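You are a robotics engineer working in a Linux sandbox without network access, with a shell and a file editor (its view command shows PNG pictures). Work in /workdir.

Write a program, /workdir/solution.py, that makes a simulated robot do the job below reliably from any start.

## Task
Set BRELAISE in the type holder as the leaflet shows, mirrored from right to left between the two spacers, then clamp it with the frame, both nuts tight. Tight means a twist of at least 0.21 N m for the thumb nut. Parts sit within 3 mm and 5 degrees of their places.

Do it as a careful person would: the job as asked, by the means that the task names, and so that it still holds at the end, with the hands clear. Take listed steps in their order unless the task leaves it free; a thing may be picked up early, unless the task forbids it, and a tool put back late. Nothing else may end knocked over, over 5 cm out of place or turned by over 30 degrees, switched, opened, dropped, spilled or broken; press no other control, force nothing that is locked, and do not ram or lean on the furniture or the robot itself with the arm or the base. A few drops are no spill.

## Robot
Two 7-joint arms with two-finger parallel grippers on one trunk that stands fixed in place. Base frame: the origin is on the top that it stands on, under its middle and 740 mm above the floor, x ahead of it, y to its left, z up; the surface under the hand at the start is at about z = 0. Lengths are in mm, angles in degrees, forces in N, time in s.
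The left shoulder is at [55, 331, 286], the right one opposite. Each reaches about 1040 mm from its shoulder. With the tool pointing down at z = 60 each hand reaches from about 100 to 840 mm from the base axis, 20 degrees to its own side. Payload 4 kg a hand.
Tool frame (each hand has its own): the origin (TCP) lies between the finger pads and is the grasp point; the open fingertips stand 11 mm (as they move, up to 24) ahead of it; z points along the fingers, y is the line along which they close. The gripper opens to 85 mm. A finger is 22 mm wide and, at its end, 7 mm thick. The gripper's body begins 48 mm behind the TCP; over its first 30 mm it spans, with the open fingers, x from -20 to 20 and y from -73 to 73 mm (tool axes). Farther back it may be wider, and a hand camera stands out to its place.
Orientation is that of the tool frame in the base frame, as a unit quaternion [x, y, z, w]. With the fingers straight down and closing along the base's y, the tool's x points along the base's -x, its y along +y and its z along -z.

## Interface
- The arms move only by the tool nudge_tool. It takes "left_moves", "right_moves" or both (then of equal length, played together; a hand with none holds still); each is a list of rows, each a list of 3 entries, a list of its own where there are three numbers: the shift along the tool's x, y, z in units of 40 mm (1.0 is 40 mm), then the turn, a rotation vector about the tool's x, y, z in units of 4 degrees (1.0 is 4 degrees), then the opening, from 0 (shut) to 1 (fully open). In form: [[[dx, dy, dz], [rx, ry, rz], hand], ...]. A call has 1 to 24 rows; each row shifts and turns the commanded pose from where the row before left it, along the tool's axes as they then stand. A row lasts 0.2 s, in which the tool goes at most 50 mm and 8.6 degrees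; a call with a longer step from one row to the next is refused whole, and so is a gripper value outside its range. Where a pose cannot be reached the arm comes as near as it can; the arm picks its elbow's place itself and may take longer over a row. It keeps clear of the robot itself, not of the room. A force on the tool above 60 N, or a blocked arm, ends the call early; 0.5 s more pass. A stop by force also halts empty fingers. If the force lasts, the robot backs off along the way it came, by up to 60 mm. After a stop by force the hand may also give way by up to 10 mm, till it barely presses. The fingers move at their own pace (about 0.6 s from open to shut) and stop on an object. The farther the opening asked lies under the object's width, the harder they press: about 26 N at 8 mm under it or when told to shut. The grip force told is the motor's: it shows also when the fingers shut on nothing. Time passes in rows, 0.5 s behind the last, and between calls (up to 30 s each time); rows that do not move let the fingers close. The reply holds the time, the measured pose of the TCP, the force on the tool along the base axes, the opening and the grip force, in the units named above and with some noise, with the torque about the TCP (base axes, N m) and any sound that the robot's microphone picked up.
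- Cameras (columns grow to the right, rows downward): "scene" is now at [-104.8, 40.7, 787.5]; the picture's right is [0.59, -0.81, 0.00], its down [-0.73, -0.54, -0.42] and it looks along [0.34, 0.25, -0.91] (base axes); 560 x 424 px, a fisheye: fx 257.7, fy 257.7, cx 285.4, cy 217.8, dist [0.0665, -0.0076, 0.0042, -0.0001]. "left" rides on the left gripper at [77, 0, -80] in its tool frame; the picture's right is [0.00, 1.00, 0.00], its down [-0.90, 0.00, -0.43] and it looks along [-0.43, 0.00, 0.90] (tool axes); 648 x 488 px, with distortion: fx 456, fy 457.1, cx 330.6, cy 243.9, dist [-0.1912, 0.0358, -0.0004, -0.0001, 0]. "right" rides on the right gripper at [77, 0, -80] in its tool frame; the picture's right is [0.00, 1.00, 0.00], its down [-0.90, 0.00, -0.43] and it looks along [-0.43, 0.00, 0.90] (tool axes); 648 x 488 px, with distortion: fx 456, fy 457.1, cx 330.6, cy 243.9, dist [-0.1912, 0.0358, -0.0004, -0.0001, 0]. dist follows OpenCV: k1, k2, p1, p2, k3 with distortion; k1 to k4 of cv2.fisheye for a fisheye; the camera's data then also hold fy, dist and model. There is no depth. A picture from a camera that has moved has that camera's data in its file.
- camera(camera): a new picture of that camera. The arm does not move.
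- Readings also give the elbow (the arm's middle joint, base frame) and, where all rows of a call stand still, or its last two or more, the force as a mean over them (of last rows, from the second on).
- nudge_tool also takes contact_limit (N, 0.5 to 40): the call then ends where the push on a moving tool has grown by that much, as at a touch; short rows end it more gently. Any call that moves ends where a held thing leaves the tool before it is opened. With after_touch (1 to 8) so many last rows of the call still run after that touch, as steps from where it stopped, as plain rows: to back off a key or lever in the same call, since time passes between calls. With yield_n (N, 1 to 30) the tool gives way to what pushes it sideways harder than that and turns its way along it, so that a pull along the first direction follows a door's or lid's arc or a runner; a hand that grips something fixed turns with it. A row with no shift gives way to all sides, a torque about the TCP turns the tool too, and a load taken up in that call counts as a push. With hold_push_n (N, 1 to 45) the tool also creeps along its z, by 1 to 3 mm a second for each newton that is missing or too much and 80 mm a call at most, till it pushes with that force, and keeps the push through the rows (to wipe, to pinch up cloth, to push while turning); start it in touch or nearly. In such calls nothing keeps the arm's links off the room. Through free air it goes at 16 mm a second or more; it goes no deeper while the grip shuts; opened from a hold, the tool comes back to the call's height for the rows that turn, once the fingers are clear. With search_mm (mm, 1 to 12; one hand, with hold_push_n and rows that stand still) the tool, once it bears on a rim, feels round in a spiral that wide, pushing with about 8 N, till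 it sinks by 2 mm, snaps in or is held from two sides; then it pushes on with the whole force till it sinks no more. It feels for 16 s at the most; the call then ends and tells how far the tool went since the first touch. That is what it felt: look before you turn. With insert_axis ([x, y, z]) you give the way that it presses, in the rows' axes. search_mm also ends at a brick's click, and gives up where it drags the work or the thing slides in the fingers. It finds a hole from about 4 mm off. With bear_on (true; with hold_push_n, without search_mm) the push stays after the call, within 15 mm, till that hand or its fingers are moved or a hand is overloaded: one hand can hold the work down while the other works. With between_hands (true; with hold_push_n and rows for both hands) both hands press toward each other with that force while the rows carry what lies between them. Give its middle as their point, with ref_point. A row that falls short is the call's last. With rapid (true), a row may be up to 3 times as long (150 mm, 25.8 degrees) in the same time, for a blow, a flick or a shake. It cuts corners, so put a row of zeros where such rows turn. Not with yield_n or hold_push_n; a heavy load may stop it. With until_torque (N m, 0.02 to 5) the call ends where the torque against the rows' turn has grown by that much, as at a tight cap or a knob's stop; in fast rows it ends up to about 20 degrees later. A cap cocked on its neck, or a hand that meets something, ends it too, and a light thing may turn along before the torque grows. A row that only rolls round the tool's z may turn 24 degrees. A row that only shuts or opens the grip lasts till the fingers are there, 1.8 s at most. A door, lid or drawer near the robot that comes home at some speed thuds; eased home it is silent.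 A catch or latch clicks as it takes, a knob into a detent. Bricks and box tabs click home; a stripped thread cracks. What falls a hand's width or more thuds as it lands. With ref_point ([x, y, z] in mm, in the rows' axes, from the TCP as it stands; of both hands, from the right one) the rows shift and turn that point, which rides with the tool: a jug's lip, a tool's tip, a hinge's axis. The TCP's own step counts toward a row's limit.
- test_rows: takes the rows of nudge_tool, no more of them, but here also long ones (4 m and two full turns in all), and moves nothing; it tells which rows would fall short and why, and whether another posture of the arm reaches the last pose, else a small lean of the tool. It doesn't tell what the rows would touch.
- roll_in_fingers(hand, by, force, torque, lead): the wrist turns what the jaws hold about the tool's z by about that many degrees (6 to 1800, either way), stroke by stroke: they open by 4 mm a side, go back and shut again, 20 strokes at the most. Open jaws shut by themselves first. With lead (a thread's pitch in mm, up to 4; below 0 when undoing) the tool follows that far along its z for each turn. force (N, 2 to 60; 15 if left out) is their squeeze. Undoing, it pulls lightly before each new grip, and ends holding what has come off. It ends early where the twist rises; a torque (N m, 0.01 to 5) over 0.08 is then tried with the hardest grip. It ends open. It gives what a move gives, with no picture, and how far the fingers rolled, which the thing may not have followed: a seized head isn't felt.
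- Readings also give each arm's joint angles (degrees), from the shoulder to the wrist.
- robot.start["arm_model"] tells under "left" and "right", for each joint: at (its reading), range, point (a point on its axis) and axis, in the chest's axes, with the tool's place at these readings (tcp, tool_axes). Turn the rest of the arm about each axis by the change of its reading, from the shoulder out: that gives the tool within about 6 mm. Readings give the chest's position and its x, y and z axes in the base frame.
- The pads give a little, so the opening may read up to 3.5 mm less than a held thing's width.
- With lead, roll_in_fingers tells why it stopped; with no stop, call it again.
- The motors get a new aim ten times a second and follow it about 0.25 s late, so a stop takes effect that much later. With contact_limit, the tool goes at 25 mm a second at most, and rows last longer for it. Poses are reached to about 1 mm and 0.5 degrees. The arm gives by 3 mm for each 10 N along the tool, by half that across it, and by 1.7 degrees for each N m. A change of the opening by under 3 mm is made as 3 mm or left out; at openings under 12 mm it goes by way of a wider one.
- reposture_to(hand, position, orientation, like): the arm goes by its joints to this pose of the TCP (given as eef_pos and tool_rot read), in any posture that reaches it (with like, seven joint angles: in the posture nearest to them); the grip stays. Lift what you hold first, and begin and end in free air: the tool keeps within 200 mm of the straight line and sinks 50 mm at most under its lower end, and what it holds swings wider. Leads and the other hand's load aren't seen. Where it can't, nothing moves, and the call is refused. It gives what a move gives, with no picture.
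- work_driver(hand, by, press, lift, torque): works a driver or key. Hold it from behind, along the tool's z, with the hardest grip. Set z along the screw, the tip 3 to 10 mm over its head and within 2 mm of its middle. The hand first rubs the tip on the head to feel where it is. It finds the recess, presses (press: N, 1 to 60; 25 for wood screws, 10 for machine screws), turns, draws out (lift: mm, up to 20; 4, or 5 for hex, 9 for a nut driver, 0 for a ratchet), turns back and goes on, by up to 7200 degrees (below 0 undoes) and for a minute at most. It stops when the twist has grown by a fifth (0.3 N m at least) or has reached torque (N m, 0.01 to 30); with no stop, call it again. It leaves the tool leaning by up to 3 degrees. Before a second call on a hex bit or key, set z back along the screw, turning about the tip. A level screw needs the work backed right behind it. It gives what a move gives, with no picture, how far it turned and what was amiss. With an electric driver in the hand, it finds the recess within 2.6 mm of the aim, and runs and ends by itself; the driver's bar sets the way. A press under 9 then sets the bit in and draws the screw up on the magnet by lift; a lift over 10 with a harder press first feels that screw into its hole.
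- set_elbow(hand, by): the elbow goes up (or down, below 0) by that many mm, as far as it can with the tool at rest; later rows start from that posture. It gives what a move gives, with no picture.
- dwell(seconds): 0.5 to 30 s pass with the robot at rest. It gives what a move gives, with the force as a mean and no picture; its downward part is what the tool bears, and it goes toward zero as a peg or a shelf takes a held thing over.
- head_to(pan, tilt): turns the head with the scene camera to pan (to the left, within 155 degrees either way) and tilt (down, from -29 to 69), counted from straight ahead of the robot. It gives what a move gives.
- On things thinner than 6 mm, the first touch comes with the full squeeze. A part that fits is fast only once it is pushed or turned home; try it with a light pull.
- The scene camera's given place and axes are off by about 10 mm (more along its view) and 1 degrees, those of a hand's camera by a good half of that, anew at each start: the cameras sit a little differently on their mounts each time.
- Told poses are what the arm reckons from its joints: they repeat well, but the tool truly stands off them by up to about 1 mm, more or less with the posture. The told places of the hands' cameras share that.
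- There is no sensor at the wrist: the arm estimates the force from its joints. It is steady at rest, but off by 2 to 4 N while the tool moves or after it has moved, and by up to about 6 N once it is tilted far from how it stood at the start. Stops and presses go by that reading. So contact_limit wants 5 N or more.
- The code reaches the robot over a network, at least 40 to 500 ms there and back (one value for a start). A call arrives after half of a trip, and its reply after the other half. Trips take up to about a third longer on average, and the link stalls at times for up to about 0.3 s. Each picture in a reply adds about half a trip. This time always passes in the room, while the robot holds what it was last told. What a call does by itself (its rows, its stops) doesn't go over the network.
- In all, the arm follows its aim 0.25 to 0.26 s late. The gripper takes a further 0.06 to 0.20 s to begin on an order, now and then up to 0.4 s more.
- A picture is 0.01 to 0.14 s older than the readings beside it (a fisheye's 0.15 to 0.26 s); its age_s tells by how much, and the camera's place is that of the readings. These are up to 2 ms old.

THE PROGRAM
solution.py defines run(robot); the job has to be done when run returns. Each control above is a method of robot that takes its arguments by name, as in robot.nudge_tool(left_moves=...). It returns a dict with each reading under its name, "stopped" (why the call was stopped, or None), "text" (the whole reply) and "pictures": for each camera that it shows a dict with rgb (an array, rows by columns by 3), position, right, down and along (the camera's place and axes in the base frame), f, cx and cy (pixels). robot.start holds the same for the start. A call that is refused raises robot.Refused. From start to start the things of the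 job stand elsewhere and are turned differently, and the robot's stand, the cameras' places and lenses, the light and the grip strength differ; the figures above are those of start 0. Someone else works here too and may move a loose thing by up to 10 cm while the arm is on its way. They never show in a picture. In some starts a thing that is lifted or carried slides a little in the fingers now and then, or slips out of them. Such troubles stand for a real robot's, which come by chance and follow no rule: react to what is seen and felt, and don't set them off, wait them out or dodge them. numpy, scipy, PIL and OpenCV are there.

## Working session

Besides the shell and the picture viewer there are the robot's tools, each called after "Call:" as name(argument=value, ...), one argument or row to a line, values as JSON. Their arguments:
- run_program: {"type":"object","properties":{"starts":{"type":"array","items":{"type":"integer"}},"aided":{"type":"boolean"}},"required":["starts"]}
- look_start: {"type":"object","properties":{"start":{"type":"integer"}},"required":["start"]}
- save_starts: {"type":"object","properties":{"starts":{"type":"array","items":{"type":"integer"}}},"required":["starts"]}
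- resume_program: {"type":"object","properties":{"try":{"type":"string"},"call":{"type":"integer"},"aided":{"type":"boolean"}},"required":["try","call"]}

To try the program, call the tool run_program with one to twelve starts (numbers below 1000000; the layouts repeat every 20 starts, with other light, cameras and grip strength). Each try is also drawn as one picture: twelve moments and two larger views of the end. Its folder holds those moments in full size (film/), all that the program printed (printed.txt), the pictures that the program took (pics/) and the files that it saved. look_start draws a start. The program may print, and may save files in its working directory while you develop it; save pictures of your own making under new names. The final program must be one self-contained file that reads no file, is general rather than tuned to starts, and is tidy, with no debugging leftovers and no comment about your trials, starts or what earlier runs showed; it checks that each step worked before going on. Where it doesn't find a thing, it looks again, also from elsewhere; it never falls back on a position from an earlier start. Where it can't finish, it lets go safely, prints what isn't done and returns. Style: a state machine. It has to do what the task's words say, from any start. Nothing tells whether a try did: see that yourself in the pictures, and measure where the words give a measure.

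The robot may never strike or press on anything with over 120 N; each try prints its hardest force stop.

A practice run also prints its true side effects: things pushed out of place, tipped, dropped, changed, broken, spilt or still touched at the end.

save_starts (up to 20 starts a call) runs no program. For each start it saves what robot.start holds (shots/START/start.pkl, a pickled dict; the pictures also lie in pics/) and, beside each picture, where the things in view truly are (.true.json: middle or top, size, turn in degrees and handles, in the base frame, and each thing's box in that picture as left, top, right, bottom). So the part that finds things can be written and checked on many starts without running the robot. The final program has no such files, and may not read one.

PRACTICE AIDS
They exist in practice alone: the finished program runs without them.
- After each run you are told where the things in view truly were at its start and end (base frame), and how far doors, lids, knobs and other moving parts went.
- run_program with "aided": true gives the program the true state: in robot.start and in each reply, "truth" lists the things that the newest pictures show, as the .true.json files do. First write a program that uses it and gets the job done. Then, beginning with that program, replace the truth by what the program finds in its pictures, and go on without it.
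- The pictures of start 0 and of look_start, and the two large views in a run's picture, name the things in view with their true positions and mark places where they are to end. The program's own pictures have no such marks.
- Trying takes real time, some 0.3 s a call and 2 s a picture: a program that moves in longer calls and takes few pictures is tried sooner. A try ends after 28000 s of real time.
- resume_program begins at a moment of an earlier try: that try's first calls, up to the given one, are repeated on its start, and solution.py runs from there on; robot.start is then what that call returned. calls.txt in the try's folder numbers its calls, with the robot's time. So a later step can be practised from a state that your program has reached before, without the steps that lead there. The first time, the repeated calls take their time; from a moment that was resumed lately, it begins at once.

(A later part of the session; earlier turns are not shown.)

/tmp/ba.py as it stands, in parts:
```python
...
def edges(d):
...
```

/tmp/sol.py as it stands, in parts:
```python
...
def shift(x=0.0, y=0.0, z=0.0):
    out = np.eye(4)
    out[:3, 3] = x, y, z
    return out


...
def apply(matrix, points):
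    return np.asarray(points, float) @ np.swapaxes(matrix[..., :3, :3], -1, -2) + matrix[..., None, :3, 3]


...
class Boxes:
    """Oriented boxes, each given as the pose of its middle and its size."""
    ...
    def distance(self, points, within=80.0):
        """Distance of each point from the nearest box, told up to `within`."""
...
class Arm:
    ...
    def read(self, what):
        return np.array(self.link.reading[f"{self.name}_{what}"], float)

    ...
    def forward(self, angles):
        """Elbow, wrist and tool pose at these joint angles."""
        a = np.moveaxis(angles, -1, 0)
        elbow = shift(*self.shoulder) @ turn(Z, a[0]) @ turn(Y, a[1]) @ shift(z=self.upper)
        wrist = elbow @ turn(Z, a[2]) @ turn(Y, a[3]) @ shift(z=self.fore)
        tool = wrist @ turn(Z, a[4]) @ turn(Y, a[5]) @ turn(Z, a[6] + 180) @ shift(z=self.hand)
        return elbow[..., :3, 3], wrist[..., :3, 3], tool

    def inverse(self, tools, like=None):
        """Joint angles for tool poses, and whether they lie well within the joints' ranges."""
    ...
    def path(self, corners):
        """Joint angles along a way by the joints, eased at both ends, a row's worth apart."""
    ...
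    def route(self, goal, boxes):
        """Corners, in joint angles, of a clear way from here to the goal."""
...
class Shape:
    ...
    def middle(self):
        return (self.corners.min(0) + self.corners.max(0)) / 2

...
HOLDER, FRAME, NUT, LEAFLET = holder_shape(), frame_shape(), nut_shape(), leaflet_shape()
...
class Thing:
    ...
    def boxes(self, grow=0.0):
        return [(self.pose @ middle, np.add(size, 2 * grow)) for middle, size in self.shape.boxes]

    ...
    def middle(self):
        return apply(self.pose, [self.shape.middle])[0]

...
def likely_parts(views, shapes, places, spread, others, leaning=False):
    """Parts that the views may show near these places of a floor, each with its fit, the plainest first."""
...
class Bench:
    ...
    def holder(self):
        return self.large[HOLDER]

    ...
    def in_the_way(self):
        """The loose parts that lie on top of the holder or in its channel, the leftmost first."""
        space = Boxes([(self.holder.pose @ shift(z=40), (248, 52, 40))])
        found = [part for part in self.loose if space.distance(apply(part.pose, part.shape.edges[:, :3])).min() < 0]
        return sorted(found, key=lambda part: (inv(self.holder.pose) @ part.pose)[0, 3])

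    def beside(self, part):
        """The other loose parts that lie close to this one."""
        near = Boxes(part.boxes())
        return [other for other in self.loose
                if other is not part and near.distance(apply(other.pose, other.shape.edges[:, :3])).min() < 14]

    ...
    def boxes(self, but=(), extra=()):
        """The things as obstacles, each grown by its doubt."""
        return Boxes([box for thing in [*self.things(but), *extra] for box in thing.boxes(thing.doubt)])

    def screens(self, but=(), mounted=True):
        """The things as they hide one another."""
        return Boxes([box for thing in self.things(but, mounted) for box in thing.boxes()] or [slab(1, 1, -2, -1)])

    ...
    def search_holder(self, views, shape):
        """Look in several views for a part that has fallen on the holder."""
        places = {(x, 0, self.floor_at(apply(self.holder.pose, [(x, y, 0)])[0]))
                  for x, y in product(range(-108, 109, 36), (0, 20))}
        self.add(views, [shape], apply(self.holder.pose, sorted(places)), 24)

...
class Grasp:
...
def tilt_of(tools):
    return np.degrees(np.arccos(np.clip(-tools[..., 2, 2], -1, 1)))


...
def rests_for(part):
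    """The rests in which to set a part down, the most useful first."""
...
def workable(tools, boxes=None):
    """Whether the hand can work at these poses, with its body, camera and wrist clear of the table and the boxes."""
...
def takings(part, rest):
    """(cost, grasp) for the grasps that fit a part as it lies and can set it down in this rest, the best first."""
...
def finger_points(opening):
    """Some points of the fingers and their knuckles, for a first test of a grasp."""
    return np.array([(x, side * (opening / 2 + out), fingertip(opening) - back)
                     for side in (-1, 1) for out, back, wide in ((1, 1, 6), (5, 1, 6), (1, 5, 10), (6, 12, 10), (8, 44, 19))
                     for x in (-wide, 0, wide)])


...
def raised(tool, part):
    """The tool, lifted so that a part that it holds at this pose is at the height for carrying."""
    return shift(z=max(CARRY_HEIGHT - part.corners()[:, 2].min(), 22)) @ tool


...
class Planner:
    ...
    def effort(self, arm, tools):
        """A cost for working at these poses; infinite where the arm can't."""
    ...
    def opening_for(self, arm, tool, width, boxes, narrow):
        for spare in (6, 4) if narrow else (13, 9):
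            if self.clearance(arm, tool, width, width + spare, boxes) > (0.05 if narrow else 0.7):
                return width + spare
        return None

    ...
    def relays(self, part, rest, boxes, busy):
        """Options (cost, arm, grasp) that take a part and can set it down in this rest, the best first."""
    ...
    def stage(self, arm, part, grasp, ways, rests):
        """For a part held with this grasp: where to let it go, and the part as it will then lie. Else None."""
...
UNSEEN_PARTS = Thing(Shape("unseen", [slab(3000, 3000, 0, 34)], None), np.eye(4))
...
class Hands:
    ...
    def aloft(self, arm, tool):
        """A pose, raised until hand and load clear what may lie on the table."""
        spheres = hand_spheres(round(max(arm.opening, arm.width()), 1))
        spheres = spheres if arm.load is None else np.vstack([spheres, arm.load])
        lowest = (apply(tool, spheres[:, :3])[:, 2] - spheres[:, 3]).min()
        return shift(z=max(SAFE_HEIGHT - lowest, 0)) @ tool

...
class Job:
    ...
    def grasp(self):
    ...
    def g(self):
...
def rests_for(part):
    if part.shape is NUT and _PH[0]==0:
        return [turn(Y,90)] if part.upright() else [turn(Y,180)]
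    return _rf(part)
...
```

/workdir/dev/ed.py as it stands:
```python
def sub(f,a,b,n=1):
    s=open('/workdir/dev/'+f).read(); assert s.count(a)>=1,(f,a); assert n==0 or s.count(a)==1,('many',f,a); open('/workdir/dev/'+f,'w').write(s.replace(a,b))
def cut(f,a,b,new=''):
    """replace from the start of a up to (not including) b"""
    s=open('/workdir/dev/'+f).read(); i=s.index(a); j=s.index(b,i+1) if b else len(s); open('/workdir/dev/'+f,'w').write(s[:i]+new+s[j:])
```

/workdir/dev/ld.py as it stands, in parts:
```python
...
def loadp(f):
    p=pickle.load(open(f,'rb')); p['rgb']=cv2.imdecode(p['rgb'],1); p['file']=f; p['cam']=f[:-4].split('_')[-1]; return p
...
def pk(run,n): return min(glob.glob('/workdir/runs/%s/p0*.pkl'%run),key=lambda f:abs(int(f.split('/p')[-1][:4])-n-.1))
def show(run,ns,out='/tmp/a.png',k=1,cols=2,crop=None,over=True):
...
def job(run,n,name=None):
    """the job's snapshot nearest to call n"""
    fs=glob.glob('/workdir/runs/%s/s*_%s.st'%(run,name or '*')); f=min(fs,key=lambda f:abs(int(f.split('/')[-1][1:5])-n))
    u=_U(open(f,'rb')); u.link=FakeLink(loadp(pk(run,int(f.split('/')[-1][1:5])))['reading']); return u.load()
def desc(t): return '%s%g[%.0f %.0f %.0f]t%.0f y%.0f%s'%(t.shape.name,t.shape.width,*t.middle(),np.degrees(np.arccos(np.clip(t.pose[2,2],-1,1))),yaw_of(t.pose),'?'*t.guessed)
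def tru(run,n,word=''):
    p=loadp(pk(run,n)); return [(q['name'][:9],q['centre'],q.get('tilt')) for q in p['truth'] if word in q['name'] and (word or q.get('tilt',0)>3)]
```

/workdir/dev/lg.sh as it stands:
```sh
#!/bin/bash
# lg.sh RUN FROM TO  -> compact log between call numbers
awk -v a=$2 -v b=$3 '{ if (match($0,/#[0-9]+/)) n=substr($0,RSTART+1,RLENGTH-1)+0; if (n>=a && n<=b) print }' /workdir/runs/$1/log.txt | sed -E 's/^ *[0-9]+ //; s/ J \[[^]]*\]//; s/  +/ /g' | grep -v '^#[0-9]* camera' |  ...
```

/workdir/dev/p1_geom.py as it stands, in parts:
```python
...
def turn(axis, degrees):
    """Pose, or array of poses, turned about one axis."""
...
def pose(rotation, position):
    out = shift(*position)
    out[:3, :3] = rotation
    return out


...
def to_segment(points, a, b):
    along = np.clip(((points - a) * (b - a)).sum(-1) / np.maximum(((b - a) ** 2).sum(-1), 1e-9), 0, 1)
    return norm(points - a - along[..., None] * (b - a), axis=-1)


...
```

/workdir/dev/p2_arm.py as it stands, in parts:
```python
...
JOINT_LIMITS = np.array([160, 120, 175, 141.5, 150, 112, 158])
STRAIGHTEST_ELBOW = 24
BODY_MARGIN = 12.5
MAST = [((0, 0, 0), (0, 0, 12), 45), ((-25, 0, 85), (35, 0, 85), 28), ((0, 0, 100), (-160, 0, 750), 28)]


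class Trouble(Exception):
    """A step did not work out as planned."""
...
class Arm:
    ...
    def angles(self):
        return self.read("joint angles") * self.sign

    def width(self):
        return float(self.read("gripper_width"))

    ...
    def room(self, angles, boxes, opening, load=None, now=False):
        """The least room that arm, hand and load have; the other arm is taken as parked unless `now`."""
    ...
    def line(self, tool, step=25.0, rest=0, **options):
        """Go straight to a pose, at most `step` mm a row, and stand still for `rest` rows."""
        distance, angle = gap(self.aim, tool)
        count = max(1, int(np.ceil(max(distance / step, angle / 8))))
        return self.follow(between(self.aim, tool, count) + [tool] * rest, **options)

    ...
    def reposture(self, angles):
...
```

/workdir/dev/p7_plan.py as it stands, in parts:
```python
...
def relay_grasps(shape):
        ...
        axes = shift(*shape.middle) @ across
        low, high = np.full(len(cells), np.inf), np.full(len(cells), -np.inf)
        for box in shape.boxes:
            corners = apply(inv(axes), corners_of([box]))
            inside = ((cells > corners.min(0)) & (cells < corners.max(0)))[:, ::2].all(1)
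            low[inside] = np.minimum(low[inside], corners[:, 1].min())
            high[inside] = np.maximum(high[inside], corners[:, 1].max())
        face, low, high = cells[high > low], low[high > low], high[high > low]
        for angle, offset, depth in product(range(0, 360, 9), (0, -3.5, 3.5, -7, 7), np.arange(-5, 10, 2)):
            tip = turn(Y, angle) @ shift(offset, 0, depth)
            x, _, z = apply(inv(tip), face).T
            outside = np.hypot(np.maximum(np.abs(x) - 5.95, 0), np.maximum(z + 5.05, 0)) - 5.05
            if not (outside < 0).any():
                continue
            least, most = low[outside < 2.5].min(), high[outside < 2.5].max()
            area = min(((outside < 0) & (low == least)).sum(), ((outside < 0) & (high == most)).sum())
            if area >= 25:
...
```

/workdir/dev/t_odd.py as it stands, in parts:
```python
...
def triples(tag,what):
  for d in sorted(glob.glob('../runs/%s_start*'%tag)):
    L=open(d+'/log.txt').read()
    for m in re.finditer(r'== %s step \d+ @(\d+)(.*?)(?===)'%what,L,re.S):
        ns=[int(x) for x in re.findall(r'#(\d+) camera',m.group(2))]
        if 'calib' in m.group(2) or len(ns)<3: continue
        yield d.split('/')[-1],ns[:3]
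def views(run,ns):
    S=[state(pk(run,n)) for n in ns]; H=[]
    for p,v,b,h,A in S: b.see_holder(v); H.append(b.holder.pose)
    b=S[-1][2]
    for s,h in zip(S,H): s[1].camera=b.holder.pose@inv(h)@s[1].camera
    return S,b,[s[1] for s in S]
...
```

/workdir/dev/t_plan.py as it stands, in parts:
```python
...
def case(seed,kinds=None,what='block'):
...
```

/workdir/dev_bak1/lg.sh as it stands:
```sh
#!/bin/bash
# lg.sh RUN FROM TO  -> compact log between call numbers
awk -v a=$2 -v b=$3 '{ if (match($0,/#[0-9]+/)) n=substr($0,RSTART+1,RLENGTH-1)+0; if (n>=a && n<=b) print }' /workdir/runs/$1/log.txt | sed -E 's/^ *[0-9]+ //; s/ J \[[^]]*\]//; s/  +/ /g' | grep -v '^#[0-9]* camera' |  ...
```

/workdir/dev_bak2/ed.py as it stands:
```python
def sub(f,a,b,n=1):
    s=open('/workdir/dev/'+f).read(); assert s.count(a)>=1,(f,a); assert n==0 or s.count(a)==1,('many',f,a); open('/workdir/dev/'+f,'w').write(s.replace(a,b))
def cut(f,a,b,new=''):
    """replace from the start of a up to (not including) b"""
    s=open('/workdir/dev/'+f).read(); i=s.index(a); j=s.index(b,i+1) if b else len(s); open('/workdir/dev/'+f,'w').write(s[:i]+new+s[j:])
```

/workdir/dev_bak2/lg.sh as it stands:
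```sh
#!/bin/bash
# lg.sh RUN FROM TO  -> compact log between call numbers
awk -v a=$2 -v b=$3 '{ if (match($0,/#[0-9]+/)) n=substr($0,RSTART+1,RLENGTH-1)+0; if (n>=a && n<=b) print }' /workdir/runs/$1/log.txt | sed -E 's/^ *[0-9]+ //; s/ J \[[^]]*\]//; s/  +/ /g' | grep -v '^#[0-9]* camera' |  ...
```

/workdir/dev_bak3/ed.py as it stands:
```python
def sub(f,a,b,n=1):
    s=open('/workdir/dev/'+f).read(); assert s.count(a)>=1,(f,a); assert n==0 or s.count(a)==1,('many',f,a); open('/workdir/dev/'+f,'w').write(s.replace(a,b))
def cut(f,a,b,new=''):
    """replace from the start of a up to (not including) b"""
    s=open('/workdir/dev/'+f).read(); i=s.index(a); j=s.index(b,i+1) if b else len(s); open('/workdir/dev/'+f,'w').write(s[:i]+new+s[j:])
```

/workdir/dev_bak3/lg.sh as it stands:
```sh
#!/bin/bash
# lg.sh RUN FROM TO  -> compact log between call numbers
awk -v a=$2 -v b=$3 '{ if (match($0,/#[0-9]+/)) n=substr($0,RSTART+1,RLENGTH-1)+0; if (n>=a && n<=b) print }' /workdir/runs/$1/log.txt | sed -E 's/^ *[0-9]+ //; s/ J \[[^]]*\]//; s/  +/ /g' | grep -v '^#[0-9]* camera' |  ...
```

```bash
cd /workdir/dev; ./lg.sh 020_start1 44 84 200 | grep -v holder; echo; ./lg.sh 020_start16 70 104 200 | grep -v holder
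```

```text
#44 t114 nudge l 4 [352.8, -146.5, 65.3] F [-0.5, 1.1, 0.2] w 39.2 
== CHOOSE step 11 @45
 move left nut [ 380.3 -100.4 13.71] yaw 60 mounts False tilt 40 open 41 cost 208
== APPROACH step 11 @45
#46 t120 nudge l 1 [352.9, -147.7, 74.3] F [0.1, 0.8, 0.2] w 39.2 
#47 t125 nudge l 24 [339.2, -75.8, 78.1] F [0.4, 1.4, -3.4] w 39.2 
#48 t129 nudge l 15 [405.8, -55.3, 74.1] F [-0.2, -0.1, -2.8] w 39.2 
#49 t130 nudge l 1 [406.2, -55.6, 69.2] F [0.3, 0.3, -3.0] w 39.2 
== GRASP step 11 @50
#51 t137 nudge l 2 [397.8, -69.2, 51.2] F [0.2, 1.2, -4.0] w 39.2 
#52 t139 nudge l 7 {'contact_limit': 10} [387.7, -87.4, 27.1] F [-0.6, 2.4, -2.4] w 39.2 
#53 t140 nudge l 1 [387.8, -87.1, 27.0] F [-0.5, 2.3, -2.3] w 27.2 
#54 t142 nudge l 5 [387.7, -87.0, 83.6] F [-0.7, -0.3, -3.2] w 27.2 
== SET_DOWN step 11 @54
#55 t146 reposture l 0 [387.3, -184.1, 120.3] F [-1.0, 1.6, -2.8] w 0.0 STOP stopped (left hand): the held thing left the tool; the commanded pose is now the measured one ['stopped (left hand): the he
!! Trouble the left hand was stopped: stopped (left hand): the held thing left the tool; the commanded pose is now the measured one
== RECOVER step 11 @55
#56 t147 nudge l 3 [387.3, -184.0, 120.1] F [-0.8, 1.8, -2.7] w 0.0 
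#57 t149 nudge l 4 [387.3, -184.1, 120.0] F [-0.8, 1.8, -2.7] w 85.2 
== CHOOSE step 11 @58
== STUDY step 11 @58
#59 t154 reposture l 0 [404.9, -160.9, 98.4] F [-0.6, 1.4, -2.0] w 85.2 
#61 t164 nudge l 15 [460.7, -162.4, 92.9] F [-1.2, 0.7, -2.2] w 85.2 
#63 t172 nudge l 24 [406.9, -214.8, 256.1] F [-1.4, 1.5, -0.1] w 85.2 
#64 t175 nudge l 11 [402.7, -225.0, 117.8] F [-1.7, 0.6, 0.3] w 85.2 
 identify 1 [ 422. -223. 0.] -> nut0 [421 -223 8] tilt 0 TRUE [('thumb nu', [421.0, -223.0, 8.0], 0)] 1s
== CHOOSE step 11 @65
 move left nut [ 421.28 -223.24 7.5 ] yaw 0 mounts False tilt 60 open 41 cost 216
== APPROACH step 11 @65
#66 t182 reposture l 0 [402.7, -225.1, 357.9] F [-0.9, 0.2, -1.4] w 85.2 
#67 t186 reposture l 0 [643.7, -206.9, 406.7] F [-0.3, 0.8, -0.4] w 85.2 
#68 t190 reposture l 0 [628.8, -215.1, 389.1] F [1.1, -0.2, -3.3] w 85.2 
#69 t193 reposture l 0 [421.0, -156.6, 305.3] F [-0.1, 0.6, -2.9] w 85.2 
#70 t196 reposture l 0 [421.5, -156.3, 65.0] F [0.8, 0.7, -3.4] w 85.2 
#71 t198 nudge l 1 [421.0, -156.4, 48.4] F [0.0, 1.1, -4.4] w 41.6 
== GRASP step 11 @72
#73 t203 nudge l 2 [420.7, -176.2, 36.5] F [1.6, 0.1, -3.4] w 41.6 
#74 t205 nudge l 7 {'contact_limit': 10} [420.9, -204.3, 20.9] F [0.2, 0.4, -3.2] w 41.6 
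#75 t207 nudge l 1 [421.0, -204.1, 21.3] F [0.3, 0.5, -2.5] w 28.0 
#76 t209 nudge l 5 [420.6, -203.5, 76.9] F [0.8, 1.1, -4.4] w 28.0 
== SET_DOWN step 11 @76
#77 reposture_to REFUSED it found no way there; nothing moved
#78 reposture_to REFUSED it found no way there; nothing moved
!! Trouble the left hand was stopped: out of reach
== RECOVER step 11 @78
#79 t211 nudge l 3 [420.8, -203.7, 76.6] F [0.7, 1.2, -4.4] w 28.0 
== SET_DOWN step 11 @80
#81 t217 reposture l 0 [745.3, -49.6, 90.0] F [-0.7, 1.1, -2.2] w 28.0 
#82 t221 reposture l 0 [835.5, 195.5, 218.2] F [0.8, 0.0, 0.2] w 28.0 
#83 t223 reposture l 0 [628.7, 48.5, 91.2] F [0.2, 0.2, 0.6] w 28.0 
#84 t226 reposture l 0 [393.3, -99.9, 89.0] F [0.7, 1.0, -2.3] w 28.0 

 identify 1 [505. -66. 0.] -> nut0 [506 -65 13] tilt 90 TRUE [('thumb nu', [505.0, -65.0, 14.0], 90)] 1s
== CHOOSE step 11 @70
 move left nut [505.52 -65.01 12.74] yaw 61 mounts False tilt 40 open 41 cost 208
== APPROACH step 11 @70
#71 t208 nudge l 12 [469.4, -101.6, 68.3] F [0.0, 0.9, -0.3] w 41.2 
== GRASP step 11 @72
#73 t211 nudge l 2 [481.1, -89.0, 50.6] F [0.1, 0.1, -0.5] w 41.2 
#74 t213 nudge l 7 {'contact_limit': 10} [496.0, -74.6, 26.5] F [-1.7, 0.0, -0.2] w 41.2 
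#75 t215 nudge l 1 [496.0, -74.6, 26.5] F [-1.7, -0.1, -0.3] w 27.6 
#76 t216 nudge l 5 [495.9, -74.1, 83.7] F [0.4, 0.4, -1.4] w 27.6 
== SET_DOWN step 11 @76
#77 t219 nudge l 24 [470.9, -55.6, 125.9] F [0.4, -0.5, 0.1] w 0.0 STOP stopped in row 11 (left hand): the held thing left the tool; the commanded pose is now the measured one ['heard: thud', 'stopped
!! Trouble the left hand was stopped: stopped in row 11 (left hand): the held thing left the tool; the commanded pose is now the measured one
== RECOVER step 11 @77
#78 t220 nudge l 3 [471.1, -55.4, 126.0] F [1.0, -0.1, -0.2] w 0.0 
#79 t222 nudge l 4 [471.1, -55.4, 125.9] F [1.0, -0.1, -0.2] w 85.2 
== CHOOSE step 11 @80
== STUDY step 11 @80
#81 t228 nudge l 11 [458.5, -78.6, 114.0] F [0.3, 1.1, -1.4] w 85.2 
#83 t236 nudge l 24 [430.1, -30.1, 87.8] F [-0.6, 0.5, -2.1] w 85.2 
#84 t238 nudge l 7 [460.2, -19.9, 96.8] F [-2.2, 1.2, -1.5] w 85.2 
#86 t246 nudge l 15 [497.4, -67.0, 112.7] F [0.4, 0.2, 0.9] w 85.2 
 identify 1 [476. -78. 0.] -> nut0 [476 -78 8] tilt 0 TRUE [('thumb nu', [476.0, -78.0, 8.0], 0)] 1s
== CHOOSE step 11 @87
 move left nut [476.5 -77.94 7.5 ] yaw 0 mounts False tilt 50 open 41 cost 192
== APPROACH step 11 @87
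#88 t253 reposture l 0 [497.7, -67.1, 148.9] F [-1.2, 0.8, -0.3] w 85.2 
#89 t256 reposture l 0 [658.2, 46.8, 71.7] F [-0.3, 1.1, -0.9] w 85.2 
#90 t260 reposture l 0 [642.2, 30.6, 67.0] F [0.5, 0.7, -2.6] w 85.2 
#91 t262 reposture l 0 [462.1, -26.9, 100.4] F [-0.5, 0.2, -2.0] w 85.2 
#92 t263 reposture l 0 [462.9, -26.9, 64.7] F [0.1, 0.8, -1.4] w 85.2 
#93 t264 nudge l 1 [463.0, -26.8, 61.0] F [0.0, 1.2, -1.0] w 40.9 
== GRASP step 11 @94
#95 t266 nudge l 2 [466.9, -44.5, 46.2] F [0.4, 0.6, -0.8] w 40.9 
#96 t268 nudge l 7 {'contact_limit': 10} [473.5, -68.2, 25.3] F [-0.6, 1.2, -1.4] w 40.9 
#97 t270 nudge l 1 [473.4, -68.2, 25.4] F [-0.7, 1.1, -1.2] w 27.9 
#98 t271 nudge l 5 [473.7, -67.9, 81.1] F [-0.5, 1.3, -1.9] w 27.9 
== SET_DOWN step 11 @98
#99 t273 reposture l 0 [474.1, -67.6, 161.6] F [-0.1, 0.9, -3.1] w 27.9 
#100 t277 reposture l 0 [636.2, 45.5, 127.6] F [-0.5, 1.1, -1.9] w 27.9 
#101 t280 reposture l 0 [575.4, 71.4, 82.3] F [-0.3, -0.2, -0.3] w 0.0 STOP stopped (left hand): the held thing left the tool; the commanded pose is now the measured one ['stopped (left hand): the hel
!! Trouble the left hand was stopped: stopped (left hand): the held thing left the tool; the commanded pose is now the measured one
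== RECOVER step 11 @101
#102 t281 nudge l 3 [575.6, 71.9, 82.0] F [-0.2, 0.5, -0.1] w 0.0 
#103 t283 nudge l 3 [575.6, 71.9, 82.0] F [-0.2, 0.5, -0.1] w 9.9 
#104 t284 nudge l 4 [565.2, 79.4, 136.4] F [-0.4, 1.0, -1.3] w 9.9 
```

```bash
cd /workdir/dev; sed -n 110,280p p2_arm.py
```

```text
    def capsules(self, parked=False):
        """The arm as it now stands, or as it stands when parked, as capsules (from, to, radius)."""
        angles = self.inverse(self.parking)[0] if parked else self.angles()
        elbow, wrist, tool = self.forward(angles)
        housing = apply(shift(*self.shoulder) @ turn(Z, angles[0]), [(0, -15, 0), (0, 15, 0)])
        across = apply(tool, [(0, -45, -50), (0, 45, -50), (-20, 0, -110), (60, 0, -110), (0, 0, -60)])
        return [(*housing, 47), (self.shoulder, elbow, 50), (elbow, wrist, 48), (wrist, across[4], 46),
                (across[0], across[1], 32), (across[2], across[3], 50), (across[4], tool[:3, 3], 45)]

    @cached_property
    def parked_capsules(self):
        return self.capsules(parked=True)[:3]

    def body(self):
        columns = [(arm.shoulder * [1, 1, 0], arm.shoulder, 46) for arm in (self, self.other)]
        return columns + [(np.array(a, float), np.array(b, float), radius) for a, b, radius in MAST]

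    def room(self, angles, boxes, opening, load=None, now=False):
        """The least room that arm, hand and load have; the other arm is taken as parked unless `now`."""
        elbow, wrist, tool = self.forward(np.atleast_2d(angles))
        spheres = hand_spheres(round(opening, 1))
        count = len(spheres)
        if load is not None:
            spheres = np.vstack([spheres, load])
        hand = apply(tool, spheres[:, :3])
        links = [apply(tool, [(0, 0, -self.hand * k) for k in (0.6, 0.73, 0.86, 1)])]
        links += [(wrist + (elbow - wrist) * k)[:, None] for k in np.linspace(0.15, 1, 7)]
        points = np.concatenate([hand] + links, 1)
        radius = np.r_[spheres[:, 3], [44] * 3, [47] * 8]
        margin = np.r_[spheres[:, 4], [10] * 11]
        free = np.minimum(boxes.distance(points.reshape(-1, 3)).reshape(points.shape[:2]), points[..., 2])
        least = (free - radius - margin).min()
        for a, b, size in self.body() + (self.other.capsules() if now else self.other.parked_capsules):
            least = min(least, (to_segment(points, a, b) - radius).min() - size - BODY_MARGIN)
        own = to_segment(hand[:, :count], self.shoulder, elbow[:, None]) - radius[:count]
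        return min(least, own.min() - 48 - BODY_MARGIN)

    def rows(self, poses):
        rows, last = [], self.aim
        for tool in poses:
            step = untwist(inv(last) @ tool)
            rows.append([(step[:3] / 40).tolist(), (step[3:] / 4).tolist(), self.opening / FULL_OPENING])
            last = tool
        return rows

    def follow(self, poses, **options):
        """Go through these poses, one a row. Returns why the arm stopped early, or None."""
        for first in range(0, len(poses), 24):
            part = poses[first:first + 24]
            reply = self.link.call("nudge_tool", **{f"{self.name}_moves": self.rows(part)}, **options)
            why = reply["stopped"] or ("out of reach" if "out of reach" in reply["text"] else None)
            self.aim = self.pose() if why else part[-1]
            if why:
                return why
        return None

    def line(self, tool, step=25.0, rest=0, **options):
        """Go straight to a pose, at most `step` mm a row, and stand still for `rest` rows."""
        distance, angle = gap(self.aim, tool)
        count = max(1, int(np.ceil(max(distance / step, angle / 8))))
        return self.follow(between(self.aim, tool, count) + [tool] * rest, **options)

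    def move(self, tool, step=25.0):
        """Go straight to a pose, where nothing should be in the way."""
        if max(gap(self.aim, tool)) > 0.05:
            self.expect(self.line(tool, step))
            self.expect(norm(self.lag()) > 4.5 and "something is in its way")

    def lag(self):
        """How far the hand stands off its aim; it gives way to what it presses on."""
        return self.pose()[:3, 3] - self.aim[:3, 3]

    def expect(self, why):
        if why:
            raise Trouble(f"the {self.name} hand was stopped: {why}")

    def grip(self, opening, rest=1):
        self.opening = float(np.clip(opening, 0, FULL_OPENING))
        return self.follow([self.aim] * rest)

    def path(self, corners):
        """Joint angles along a way by the joints, eased at both ends, a row's worth apart."""
        legs = []
        for a, b in zip(corners, corners[1:]):
            fine = a + (b - a) * np.linspace(0, 1, 25)[:, None]
            tools = self.forward(fine)[2]
            distance, angle = np.max([gap(p, q) for p, q in zip(tools, tools[1:])], 0) * 24
            count = int(np.ceil(max(distance / (46 if self.load is None else 24), angle / 8, np.abs(b - a).max() / 10, 1)))
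            speed = np.r_[0.5, np.ones(count), 0.4, 0.15]
            legs.append(a + (b - a) * (np.cumsum(speed) / speed.sum())[:, None])
        return legs

    def route(self, goal, boxes):
        """Corners, in joint angles, of a clear way from here to the goal."""
        here = self.inverse(self.aim, self.angles())[0]
        ends = self.forward(np.array([here, goal]))[2]
        opening = max(self.opening, self.width())
        slack = min(0.0, self.room(np.array([here, goal]), boxes, opening, self.load, now=True))

        def clear(a, b):
            span = max(np.abs(b - a)[:4].max() / 1.5, np.abs(b - a)[4:].max() / 4)
            fine = a + (b - a) * np.linspace(0, 1, int(span) + 3)[:, None]
            return self.room(fine, boxes, opening, self.load, now=True) >= slack - 0.5

        if clear(here, goal):
            return [here, goal]
        for rise in (35, 80, 150, 240):
            (up, over), fits = self.inverse(shift(z=rise) @ ends, np.array([here, goal]))
            for corners in ([here, (up + over) / 2, goal], [here, up, goal], [here, over, goal],
                            [here, up, over, goal]):
                if fits.all() and all(clear(a, b) for a, b in zip(corners, corners[1:])):
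                    return corners
        chance = np.random.default_rng(0)
        for spread in np.linspace(0.3, 1.5, 150):
            by = here + (goal - here) * chance.random(7) + spread * chance.normal(0, [25, 15, 0, 20, 20, 20, 50])
            by[1] -= 10 * spread
            if (np.abs(by) < JOINT_LIMITS).all() and clear(here, by) and clear(by, goal):
                return [here, by, goal]
        raise Trouble(f"no clear way for the {self.name} hand")

    def reposture(self, angles):
        tool = self.forward(angles)[2]
        try:
            reply = self.link.call("reposture_to", hand=self.name, position=tool[:3, 3].tolist(),
                                   orientation=Rotation.from_matrix(tool[:3, :3]).as_quat().tolist(),
                                   like=(angles * self.sign).tolist())
        except self.link.robot.Refused:
            return "out of reach"
        self.aim = self.pose() if reply["stopped"] else tool
        return reply["stopped"]

    def travel(self, tool, boxes):
        """Go to a pose on a clear way, and end in the planned posture."""
        goal, _ = self.inverse(tool)
        corners = self.route(goal, boxes)
        if np.abs(self.angles() - corners[0]).max() > 30:
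            self.reposture(corners[0])
        why, legs = None, self.path(corners)
        way = np.vstack(legs)
        if np.abs(way[:, 5]).min() > 14 and np.abs(way[:, 6]).max() < 165:
            why = self.follow(list(self.forward(way)[2]) + [tool])
        else:
            for leg in legs:
                parts = int(np.ceil(np.abs(leg[-1] - leg[0])[:6].max() / 60)) or 1
                for part in np.array_split(leg, parts):
                    why = why or self.reposture(part[-1])
        if why in (None, "out of reach") and (why or np.abs(self.angles() - goal).max() > 22):
            why = self.reposture(goal) and why
        self.expect(why)
        if norm(self.lag()) > 1.3:
            self.aim = self.pose()


class Link:
    """The calls to the robot, with the newest readings."""

    def __init__(self, robot):
        self.robot, self.reading = robot, robot.start

    def call(self, control, **arguments):
        reply = getattr(self.robot, control)(**arguments)
        if "clock" in reply:
            self.reading = reply
        return reply

    def picture(self, camera):
        return self.call("camera", camera=camera)["pictures"][camera]
```

```bash
cd /workdir/dev; python - <<'E'
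import re,glob
from ld import *
tot=0
for d in sorted(glob.glob('../runs/01[5-8]_start*'))+sorted(glob.glob('../runs/020_start*')):
    L=open(d+'/log.txt').read()
    tab=loadp(pk(d.split('/')[-1],100))['extra']['bench']['table']
    for m in re.finditer(r'== (SET_DOWN|SET_BLOCK|START_NUT|LAY_FRAME) step \d+ @(\d+)(.*?)(?===)',L,re.S):
        P=np.array([[float(v) for v in x.split(',')] for x in re.findall(r'#\d+ t\d+ \w+ . \d+ (?:\{.*?\})? *\[(.*?)\] F',m.group(3))])
        tot+=1
        if not len(P): continue
        e=min(cv2.pointPolygonTest(tab,(p[0],p[1]),True) for p in P)
        if e<50 or P[:,2].max()>190: print(d[8:],m.group(1),m.group(2),'edge %.0f zmax %.0f'%(e,P[:,2].max()),'rep',m.group(3).count('reposture'))
print(tot, np.round(tab).tolist())
E
```

```text
017_start0 SET_DOWN 422 edge 334 zmax 196 rep 4
017_start0 SET_DOWN 428 edge 250 zmax 236 rep 4
017_start1 SET_DOWN 127 edge 377 zmax 191 rep 1
017_start1 SET_DOWN 222 edge 397 zmax 209 rep 3
018_start14 SET_DOWN 352 edge 255 zmax 238 rep 0
018_start3 SET_DOWN 382 edge 273 zmax 224 rep 0
020_start1 SET_DOWN 36 edge 67 zmax 201 rep 3
020_start1 SET_DOWN 80 edge -68 zmax 218 rep 4
020_start14 SET_DOWN 45 edge -153 zmax 468 rep 1
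020_start14 SET_DOWN 89 edge 90 zmax 232 rep 5
020_start18 SET_DOWN 46 edge 98 zmax 321 rep 4
020_start9 SET_DOWN 50 edge 134 zmax 297 rep 4
020_start9 SET_DOWN 95 edge -123 zmax 511 rep 4
739 [[705.0, 49.0], [700.0, 379.0], [698.0, 503.0], [692.0, 512.0], [686.0, 515.0], [674.0, 517.0], [524.0, 518.0], [460.0, 518.0], [19.0, 519.0], [-72.0, 515.0], [-92.0, 512.0], [-94.0, 507.0], [-96.0, 499.0], [-98.0, 461.0], [-98.0, 435.0], [-95.0, 230.0], [-89.0, -269.0], [-87.0, -426.0], [-85.0, -510.0], [-84.0, -526.0], [-81.0, -534.0], [-79.0, -539.0], [-66.0, -541.0], [18.0, -520.0], [690.0, -199.0], [696.0, -195.0], [702.0, -187.0], [705.0, -28.0]]
```

```bash
cd /workdir/dev; grep -n "def to_segment" -A6 p1_geom.py; cat > t_route.py <<'E'
from t_plan import *
import re
for d in sorted(glob.glob('../runs/020_start*')):
    run=d.split('/')[-1]
    for f in sorted(glob.glob(d+'/s*_set_down.st')):
        n=int(f.split('/')[-1][1:5]); j=job(run,n,'set_down'); h=j.hands; arm=h.arm
        if not h.held: continue
        ang=arm.inverse(arm.aim)[0]; arm.angles=lambda:ang; arm.pose=lambda:arm.aim; arm.width=lambda:28.
        part=Thing(h.held.shape,arm.aim@h.held.pose); grasp=Grasp(inv(h.held.pose),28,0)
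        rests=rests_for(part)
        for rs in ([rests,[turn(Y,90)],[turn(Y,180)]]):
            plan=j.planner.stage(arm,part,grasp,[],rs)
            if plan and abs(plan[1].pose[2,2]-part.pose[2,2])>.5: break
        if not plan: continue
        landing,goal=plan; tool=h.aloft(arm,raised(landing@grasp.tool,Thing(part.shape,landing))); arm.aim=h.aloft(arm,arm.aim)
        t=time.time()
        try: c=arm.route(arm.inverse(tool)[0],j.bench.boxes(extra=[UNSEEN_PARTS]))
        except Trouble: print(run,n,'none'); continue
        P=arm.forward(np.vstack(arm.path(c)))[2][:,:3,3]
        print(run,n,len(c),'zmax %.0f exc %.0f'%(P[:,2].max(),to_segment(P,P[0],P[-1]).max()),'dJ',np.round(c[-1]-c[0]),'%.1fs'%(time.time()-t))
E
python t_route.py
```

```text
74:def to_segment(points, a, b):
75-    along = np.clip(((points - a) * (b - a)).sum(-1) / np.maximum(((b - a) ** 2).sum(-1), 1e-9), 0, 1)
76-    return norm(points - a - along[..., None] * (b - a), axis=-1)
77-
78-
79-DOWN = turn(Y, 180)
80-
020_start1 36 4 zmax 164 exc 114 dJ [  3.  -7.   0.   8. 109.  60.  22.] 0.5s
020_start1 54 4 zmax 163 exc 72 dJ [-41.  -3.   0.  34.  10. -98.  54.] 0.2s
020_start1 76 3 zmax 148 exc 310 dJ [-31. -11.   0. -13. -20.  90.  98.] 0.3s
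020_start1 80 3 zmax 148 exc 310 dJ [-31. -11.   0. -13. -20.  90.  98.] 0.3s
020_start1 97 3 zmax 106 exc 41 dJ [ 45.  12.   0.  19.   1. -94. -72.] 0.1s
020_start1 117 2 zmax 81 exc 1 dJ [  4.   6.   0.  -6.  -7.   7. 180.] 0.0s
020_start1 134 3 zmax 83 exc 52 dJ [ 34.   5.   0.  -6. -74.  10.  59.] 0.0s
020_start14 45 4 zmax 340 exc 326 dJ [ 135.   24.    0.    1.   27. -101.   -9.] 0.9s
020_start14 66 4 zmax 163 exc 195 dJ [  -4.   -2.    0.   34.  101. -100.   43.] 0.1s
020_start14 89 4 zmax 233 exc 306 dJ [  14.  -12.    0.   59.   97. -124.   39.] 0.2s
020_start14 111 4 zmax 120 exc 139 dJ [  21.  -26.    0.   74.   31. -114.  -35.] 0.1s
020_start16 52 4 zmax 165 exc 80 dJ [ 51.  13.   0.  -7. -82.  49.   1.] 0.3s
020_start16 76 2 zmax 83 exc 1 dJ [  -4.    5.    0.   -1.    7.    6. -186.] 0.0s
020_start16 98 3 zmax 123 exc 53 dJ [-44.  -1.   0. -14.   8.  80.  70.] 0.1s
020_start16 121 3 zmax 111 exc 36 dJ [-44.   0.   0. -20.  17.  84.  58.] 0.1s
020_start16 140 3 zmax 109 exc 42 dJ [ 32.  14.   0.  -9. -70.   8.  90.] 0.1s
020_start16 158 3 zmax 91 exc 63 dJ [ 39.   5.   0.  -3. -84.   8.  75.] 0.1s
020_start16 174 3 zmax 83 exc 43 dJ [ 30.  -0.   0.   5. -69.  -1.  64.] 0.0s
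020_start18 46 4 zmax 374 exc 453 dJ [  29.   -0.    0.   26.  -65. -117.    6.] 0.4s
020_start18 67 4 zmax 163 exc 234 dJ [ -37.  -20.    0.   77.  -48. -146.   25.] 0.2s
020_start18 89 4 zmax 161 exc 72 dJ [-51.   3.   0.  17.  10. -91.  39.] 0.1s
020_start18 109 3 zmax 144 exc 185 dJ [  -0.  -26.    0.   74.   43. -113.    9.] 0.2s
020_start5 53 4 zmax 165 exc 80 dJ [ 48.  16.   0. -15. -83.  49.  -3.] 0.2s
020_start5 72 4 zmax 163 exc 73 dJ [ 39.  -1.   0.  10. -84.  -5.  61.] 0.1s
020_start5 91 3 zmax 127 exc 58 dJ [-31.  -5.   0.  28.  12. -81.  81.] 0.1s
020_start5 108 3 zmax 95 exc 25 dJ [ 21.   4.   0.  20. -50.  -4. 148.] 0.0s
020_start9 50 4 zmax 367 exc 310 dJ [ 98.   9.   0.  -5.   0. -92. -10.] 0.7s
020_start9 74 4 zmax 163 exc 131 dJ [ -53.   -7.    0.   40.  -30. -111.   57.] 0.1s
020_start9 95 2 zmax 81 exc 2 dJ [  2.   5.   0.  -4. -14.   1. 170.] 0.0s
020_start9 115 2 zmax 85 exc 6 dJ [ 11.  -2.   0.   8. -20. -13. 152.] 0.0s
```

```bash
cd /workdir/dev; python - <<'E'
from ed import *
cut('p2_arm.py','    def route(self, goal, boxes):','    def reposture(self, angles):','''    def ways(self, here, goal):
        """Ways by the joints from one posture to another, each as its corners, the plain ones first."""
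        ends = self.forward(np.array([here, goal]))[2]
        share = np.linspace(0, 1, 5)[1:-1, None]
        ways = [[here, goal]]
        for rise in (35, 80, 150, 240):
            (up, over), fits = self.inverse(shift(z=rise) @ ends, np.array([here, goal]))
            if fits.all():
                ways += [[here, *by, goal] for by in ([(up + over) / 2], [up], [over], [up, over])]
            by = here + (goal - here) * share
            for _ in range(8):
                tools = self.forward(by)[2]
                tools[:, :3, 3] = ends[0, :3, 3] + share * (ends[1] - ends[0])[:3, 3] + [0, 0, rise]
                by[:, :4] = self.inverse(tools)[0][:, :4]
            ways += [[here, *by, goal]] * int(by[:, 3].min() > STRAIGHTEST_ELBOW)
        chance = np.random.default_rng(0)
        for spread in np.linspace(0.3, 1.5, 150):
            swerve = chance.normal([0, -10, 0, 0, 0, 0, 0], [25, 15, 0, 20, 20, 20, 50])
            ways.append([here, here + (goal - here) * chance.random(7) + spread * swerve, goal])
        return [way for way in ways if (np.abs(way[1:-1]) < JOINT_LIMITS).all()] if len(ways) > 1 else ways

    def route(self, goal, boxes):
        """Corners, in joint angles, of a clear way from here to the goal. A load keeps near the straight line."""
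        here = self.inverse(self.aim, self.angles())[0]
        opening = max(self.opening, self.width())
        slack = min(0.0, self.room(np.array([here, goal]), boxes, opening, self.load, now=True))

        def clear(a, b):
            span = max(np.abs(b - a)[:4].max() / 1.5, np.abs(b - a)[4:].max() / 4)
            return self.room(np.linspace(a, b, int(span) + 3), boxes, opening, self.load, now=True) >= slack - 0.5

        def straying(way):
            points = self.forward(np.vstack([np.linspace(a, b, 5) for a, b in zip(way, way[1:])]))[2][:, :3, 3]
            return to_segment(points, points[0], points[-1]).max() + 25 * len(way)

        ways = self.ways(here, goal)
        for way in ways if self.load is None else sorted(ways, key=straying):
            if all(clear(a, b) for a, b in zip(way, way[1:])):
                return way
        raise Trouble(f"no clear way for the {self.name} hand")

''')
sub('p2_arm.py','''        return [way for way in ways if (np.abs(way[1:-1]) < JOINT_LIMITS).all()] if len(ways) > 1 else ways
''','''        return [way for way in ways if all((np.abs(by) < JOINT_LIMITS).all() for by in way[1:-1])]
''')
E
python t_route.py
```

```text
020_start1 36 5 zmax 108 exc 37 dJ [  3.  -7.   0.   8. 109.  60.  22.] 0.3s
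020_start1 54 4 zmax 163 exc 72 dJ [-41.  -3.   0.  34.  10. -98.  54.] 0.4s
020_start1 76 5 zmax 114 exc 26 dJ [-31. -11.   0. -13. -20.  90.  98.] 0.2s
020_start1 80 5 zmax 114 exc 26 dJ [-31. -11.   0. -13. -20.  90.  98.] 0.2s
020_start1 97 3 zmax 106 exc 41 dJ [ 45.  12.   0.  19.   1. -94. -72.] 0.1s
020_start1 117 2 zmax 81 exc 1 dJ [  4.   6.   0.  -6.  -7.   7. 180.] 0.0s
020_start1 134 3 zmax 119 exc 44 dJ [ 34.   5.   0.  -6. -74.  10.  59.] 0.1s
020_start14 45 4 zmax 340 exc 326 dJ [ 135.   24.    0.    1.   27. -101.   -9.] 3.2s
020_start14 66 3 zmax 265 exc 200 dJ [  -4.   -2.    0.   34.  101. -100.   43.] 0.3s
020_start14 89 3 zmax 272 exc 264 dJ [  14.  -12.    0.   59.   97. -124.   39.] 0.8s
020_start14 111 3 zmax 128 exc 65 dJ [  21.  -26.    0.   74.   31. -114.  -35.] 0.0s
020_start16 52 3 zmax 150 exc 68 dJ [ 51.  13.   0.  -7. -82.  49.   1.] 0.1s
020_start16 76 2 zmax 83 exc 1 dJ [  -4.    5.    0.   -1.    7.    6. -186.] 0.0s
020_start16 98 3 zmax 123 exc 53 dJ [-44.  -1.   0. -14.   8.  80.  70.] 0.1s
020_start16 121 3 zmax 111 exc 36 dJ [-44.   0.   0. -20.  17.  84.  58.] 0.0s
020_start16 140 3 zmax 109 exc 42 dJ [ 32.  14.   0.  -9. -70.   8.  90.] 0.1s
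020_start16 158 3 zmax 91 exc 63 dJ [ 39.   5.   0.  -3. -84.   8.  75.] 0.1s
020_start16 174 3 zmax 83 exc 43 dJ [ 30.  -0.   0.   5. -69.  -1.  64.] 0.1s
020_start18 46 4 zmax 374 exc 453 dJ [  29.   -0.    0.   26.  -65. -117.    6.] 2.3s
020_start18 67 3 zmax 331 exc 240 dJ [ -37.  -20.    0.   77.  -48. -146.   25.] 0.7s
020_start18 89 4 zmax 161 exc 72 dJ [-51.   3.   0.  17.  10. -91.  39.] 0.4s
020_start18 109 3 zmax 126 exc 63 dJ [  -0.  -26.    0.   74.   43. -113.    9.] 0.1s
020_start5 53 3 zmax 152 exc 72 dJ [ 48.  16.   0. -15. -83.  49.  -3.] 0.1s
020_start5 72 3 zmax 120 exc 48 dJ [ 39.  -1.   0.  10. -84.  -5.  61.] 0.0s
020_start5 91 3 zmax 127 exc 47 dJ [-31.  -5.   0.  28.  12. -81.  81.] 0.1s
020_start5 108 3 zmax 95 exc 25 dJ [ 21.   4.   0.  20. -50.  -4. 148.] 0.1s
020_start9 50 4 zmax 367 exc 310 dJ [ 98.   9.   0.  -5.   0. -92. -10.] 2.7s
020_start9 74 3 zmax 157 exc 101 dJ [ -53.   -7.    0.   40.  -30. -111.   57.] 0.2s
020_start9 95 2 zmax 81 exc 2 dJ [  2.   5.   0.  -4. -14.   1. 170.] 0.0s
020_start9 115 2 zmax 85 exc 6 dJ [ 11.  -2.   0.   8. -20. -13. 152.] 0.0s
```

```bash
cd /workdir/dev; python - <<'E'
from ed import *
sub('p2_arm.py','''            return to_segment(points, points[0], points[-1]).max() + 25 * len(way)

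        ways = self.ways(here, goal)
''','''            return max(to_segment(points, points[0], points[-1]).max(), 130)

        if clear(here, goal) and (self.load is None or straying([here, goal]) <= 130):
            return [here, goal]
        ways = self.ways(here, goal)
''')
sub('p2_arm.py','130)\n\n        if clear(here, goal) and (self.load is None or straying([here, goal]) <= 130):','STRAY)\n\n        if clear(here, goal) and (self.load is None or straying([here, goal]) <= STRAY):')
sub('p2_arm.py','BODY_MARGIN = 12.5\n','BODY_MARGIN = 12.5\nSTRAY = 130.0   # how far a load may freely swing off the straight line\n')
E
python t_route.py | awk '{print $1,$2,$3,$5,$7}' | tr '\n' '|'; python t_plan.py 0 100 | tail -8
```

```text
020_start1 36 5 108 37|020_start1 54 4 163 72|020_start1 76 5 114 26|020_start1 80 5 114 26|020_start1 97 3 106 41|020_start1 117 2 81 1|020_start1 134 3 83 52|020_start14 45 4 340 326|020_start14 66 4 163 195|020_start14 89 3 272 264|020_start14 111 5 120 32|020_start16 52 4 165 80|020_start16 76 2 83 1|020_start16 98 5 102 66|020_start16 121 3 111 36|020_start16 140 3 109 42|020_start16 158 3 91 63|020_start16 174 3 83 43|020_start18 46 4 374 453|020_start18 67 4 163 234|020_start18 89 4 161 72|020_start18 109 5 120 33|020_start5 53 4 165 80|020_start5 72 4 163 73|020_start5 91 5 108 52|020_start5 108 3 95 25|020_start9 50 4 367 310|020_start9 74 5 117 57|020_start9 95 2 81 2|020_start9 115 2 85 6|14 8_start16 194 end I block12.5[247 99 18]t105 y-163 False no hand 0s
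ok 99 of 100 [ 0 16 54 30]
```

```bash
cd /workdir/dev; python - <<'E'
from t_plan import *
j,t,kind,true,run,n=case(14); b=j.bench
print(run,n,desc(t),[desc(o) for o in b.beside(t)],[ (k.name,v.doubt,np.round(apply(inv(v.pose),[t.middle()])[0])) for k,v in b.large.items()])
boxes=b.boxes(but=[t])
for rest in rests_for(t):
    tk=takings(t,rest); rl=j.planner.relays(t,rest,boxes,j.hands.arm)
    print(np.round(rest[2,:3],1),len(tk),len(rl),sum(bool(j.planner.opening_for(a,t.pose@g.tool,g.width,boxes,True)) for c,a,g in rl))
E
```

```text
018_start16 194 block12.5[247 99 18]t105 y-163 ['T20[225 95 15]t0 y-78'] [('leaflet', 12.0, array([-553., -312.,   18.])), ('holder', 0.0, array([-285.,   10.,   18.])), ('cloth tray', 1.0, array([ 58., 227.,  18.])), ('type tray', 1.0, array([23., 38., 18.])), ('clamp tray', 12.0, array([565.,  20.,  18.]))]
[0. 0. 1.] 345 0 0
[ 0.   1.  -0.3] 979 0 0
```

```bash
cd /workdir/dev; python - <<'E'
from t_plan import *
j,t,kind,true,run,n=case(14); b=j.bench
boxes=b.boxes(but=[t]); T=b.beside(t)[0]
print(T.doubt,Boxes(T.boxes()).distance(apply(t.pose,t.shape.edges[:,:3])).min(), [desc(o) for o in b.loose if norm(o.middle()-t.middle())<70])
for rest in rests_for(t):
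    tk=takings(t,rest)
    d=np.array([boxes.distance(apply(t.pose@g.tool,finger_points(g.width+4)),5).min() for c,g in tk])
    tools=t.pose@[g.tool for c,g in tk]
    print((d>0).sum(),np.sort(d)[-5:],workable(tools,boxes).sum(),[(np.isfinite(j.planner.effort(a,tools))&(d>0)).sum() for a in j.planner.arms])
    k=d.argmax(); print(tk[k][1].width,tilt_of(tools[k]),tools[k][:3,3])
E
```

```text
0.44255212031900654 0.6275900941750194 ['T20[225 95 15]t0 y-78', 'S18[216 140 15]t0 y102', 'spacer14[236 47 14]t0 y103', 'P18[295 63 15]t0 y-78', 'block12.5[247 99 18]t105 y-163']
0 [-1  0  0  0  0] 216 [np.int64(0), np.int64(0)]
12.500000000000002 33.00000000000001 [244.15 109.28  46.56]
0 [0 0 0 0 0] 828 [np.int64(0), np.int64(0)]
12.500000000000002 2.9999999999999227 [246.66 101.3   47.68]
```

```bash
cd /workdir/dev; sed -i 's/np.arange(-5, 10, 2))/np.arange(-11, 10, 2))/' p7_plan.py; (python t_plan.py 0 150 > /tmp/a.txt & python t_plan.py 150 300 > /tmp/b.txt; wait); cat /tmp/a.txt /tmp/b.txt | cut -c1-330; python t_plan.py 0 40 -v | grep -o ' a[0-9]* ' | sort | uniq -c | sort -k2.2n | tr '\n' ' '
```

```text
115 7_start2 57 down B block17[149 -42 12]t180 y0 True l w17 a15 o13 t27>48 lean105 z0.0 ->105 c184 0s | l w17 a16 o13 t33>42 lean30 z-0.0 ->0 c214 0s | l w18 a15 o13 t0>0 lean0 z0.0 ->0 c115 1s | M t0 c0 0s
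ok 150 of 150 [ 0 27 76 46  1]
245 8_start8 280 end S block17[126 303 14]t105 y132 False no hand 2s
ok 149 of 150 [ 0 34 83 33]
      1  a19        1  a24        1  a26        1  a40        1  a68        1  a7        1  a74        2  a10        2  a14        2  a17        2  a28        2  a34        3  a44        4  a13        4  a15        4  a16        4  a31        5  a12        6  a6  
```

```bash
cd /workdir/dev; grep -n "== \|!!\|identify" ../runs/018_start16/log.txt | sed -n '/@45[0-9]/,$p' | cut -c1-150 | grep -v "CHOOSE\|SEARCH" | head -24; python - <<'E'
from t_odd import *
for run,ns in triples('018','INSPECT'):
    if run!='018_start16' or ns[0]<455: continue
    S,b,vs=views(run,ns); n0=list(b.loose)
    b.search_holder(vs,NUT)
    print(ns,[desc(t) for t in b.loose if t not in n0],tru(run,ns[0],'nut'),[desc(t) for t in b.in_the_way()])
E
```

```text
807:1955 == APPROACH step 12 @456
814:1970 == GRASP step 12 @461
819:1977 == START_NUT step 12 @465
821:1981 !! INJECT drop
824:1986 !! Trouble the right hand was stopped: injected drop
825:1986 == RECOVER step 12 @468
833:1995 == INSPECT step 12 @473
845:2023    identify 12 [ 240. -185.   22.] -> None TRUE [('letter e', [241.0, -208.0, 28.0], 0)] 2s
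863:2050 == STUDY step 12 @486
873:2080    identify 1 [287. -87.   0.] -> None TRUE [] 2s
889:2088 == STUDY step 12 @494
901:2137    identify 1 [ 181. -192.    0.] -> None TRUE [] 11s
904:2137 == STUDY step 12 @502
914:2176    identify 1 [302. -76.   0.] -> None TRUE [] 2s
917:2176 == STUDY step 12 @508
928:2212    identify 1 [358. -89.   0.] -> None TRUE [] 1s
933:2212 == STUDY step 12 @515
944:2240    identify 1 [354. -13.   0.] -> None TRUE [] 1s
947:2240 == STUDY step 12 @522
960:2279    identify 1 [ 289. -208.    0.] -> None TRUE [] 1s
965:2279 == STUDY step 12 @531
978:2312    identify 1 [ 184. -210.    0.] -> None TRUE [] 1s
981:2312 == STUDY step 12 @540
993:2344    identify 2 [ 281. -161.    4.] -> None TRUE [] 1s
[475, 477, 480] [] [('thumb nut', [258.0, -87.0, 40.0], 0), ('thumb nut', [241.0, -290.0, 40.0], 0)] ['spacer14[227 -315 14]t108 y-89?']
```

```bash
cd /workdir/dev; python - <<'E'
from t_odd import *
show('018_start16',[475,477,480],cols=3,over=False)
S,b,vs=views('018_start16',[475,477,480]); print(apply(inv(b.holder.pose),[(258,-87,40),(241,-290,40)]))
for r in likely_parts(vs,[NUT],[apply(b.holder.pose,[(-108,0,31.4)])[0]],24,b.screens()): print(r[0],desc(r[1]),r[2].matched)
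E
```

```text
[[-97.34  18.78  40.  ]
 [105.44  -0.66  40.  ]]
0.3489836057027181 nut0[258 -87 39]t0 y0 0.8947368421052632
```

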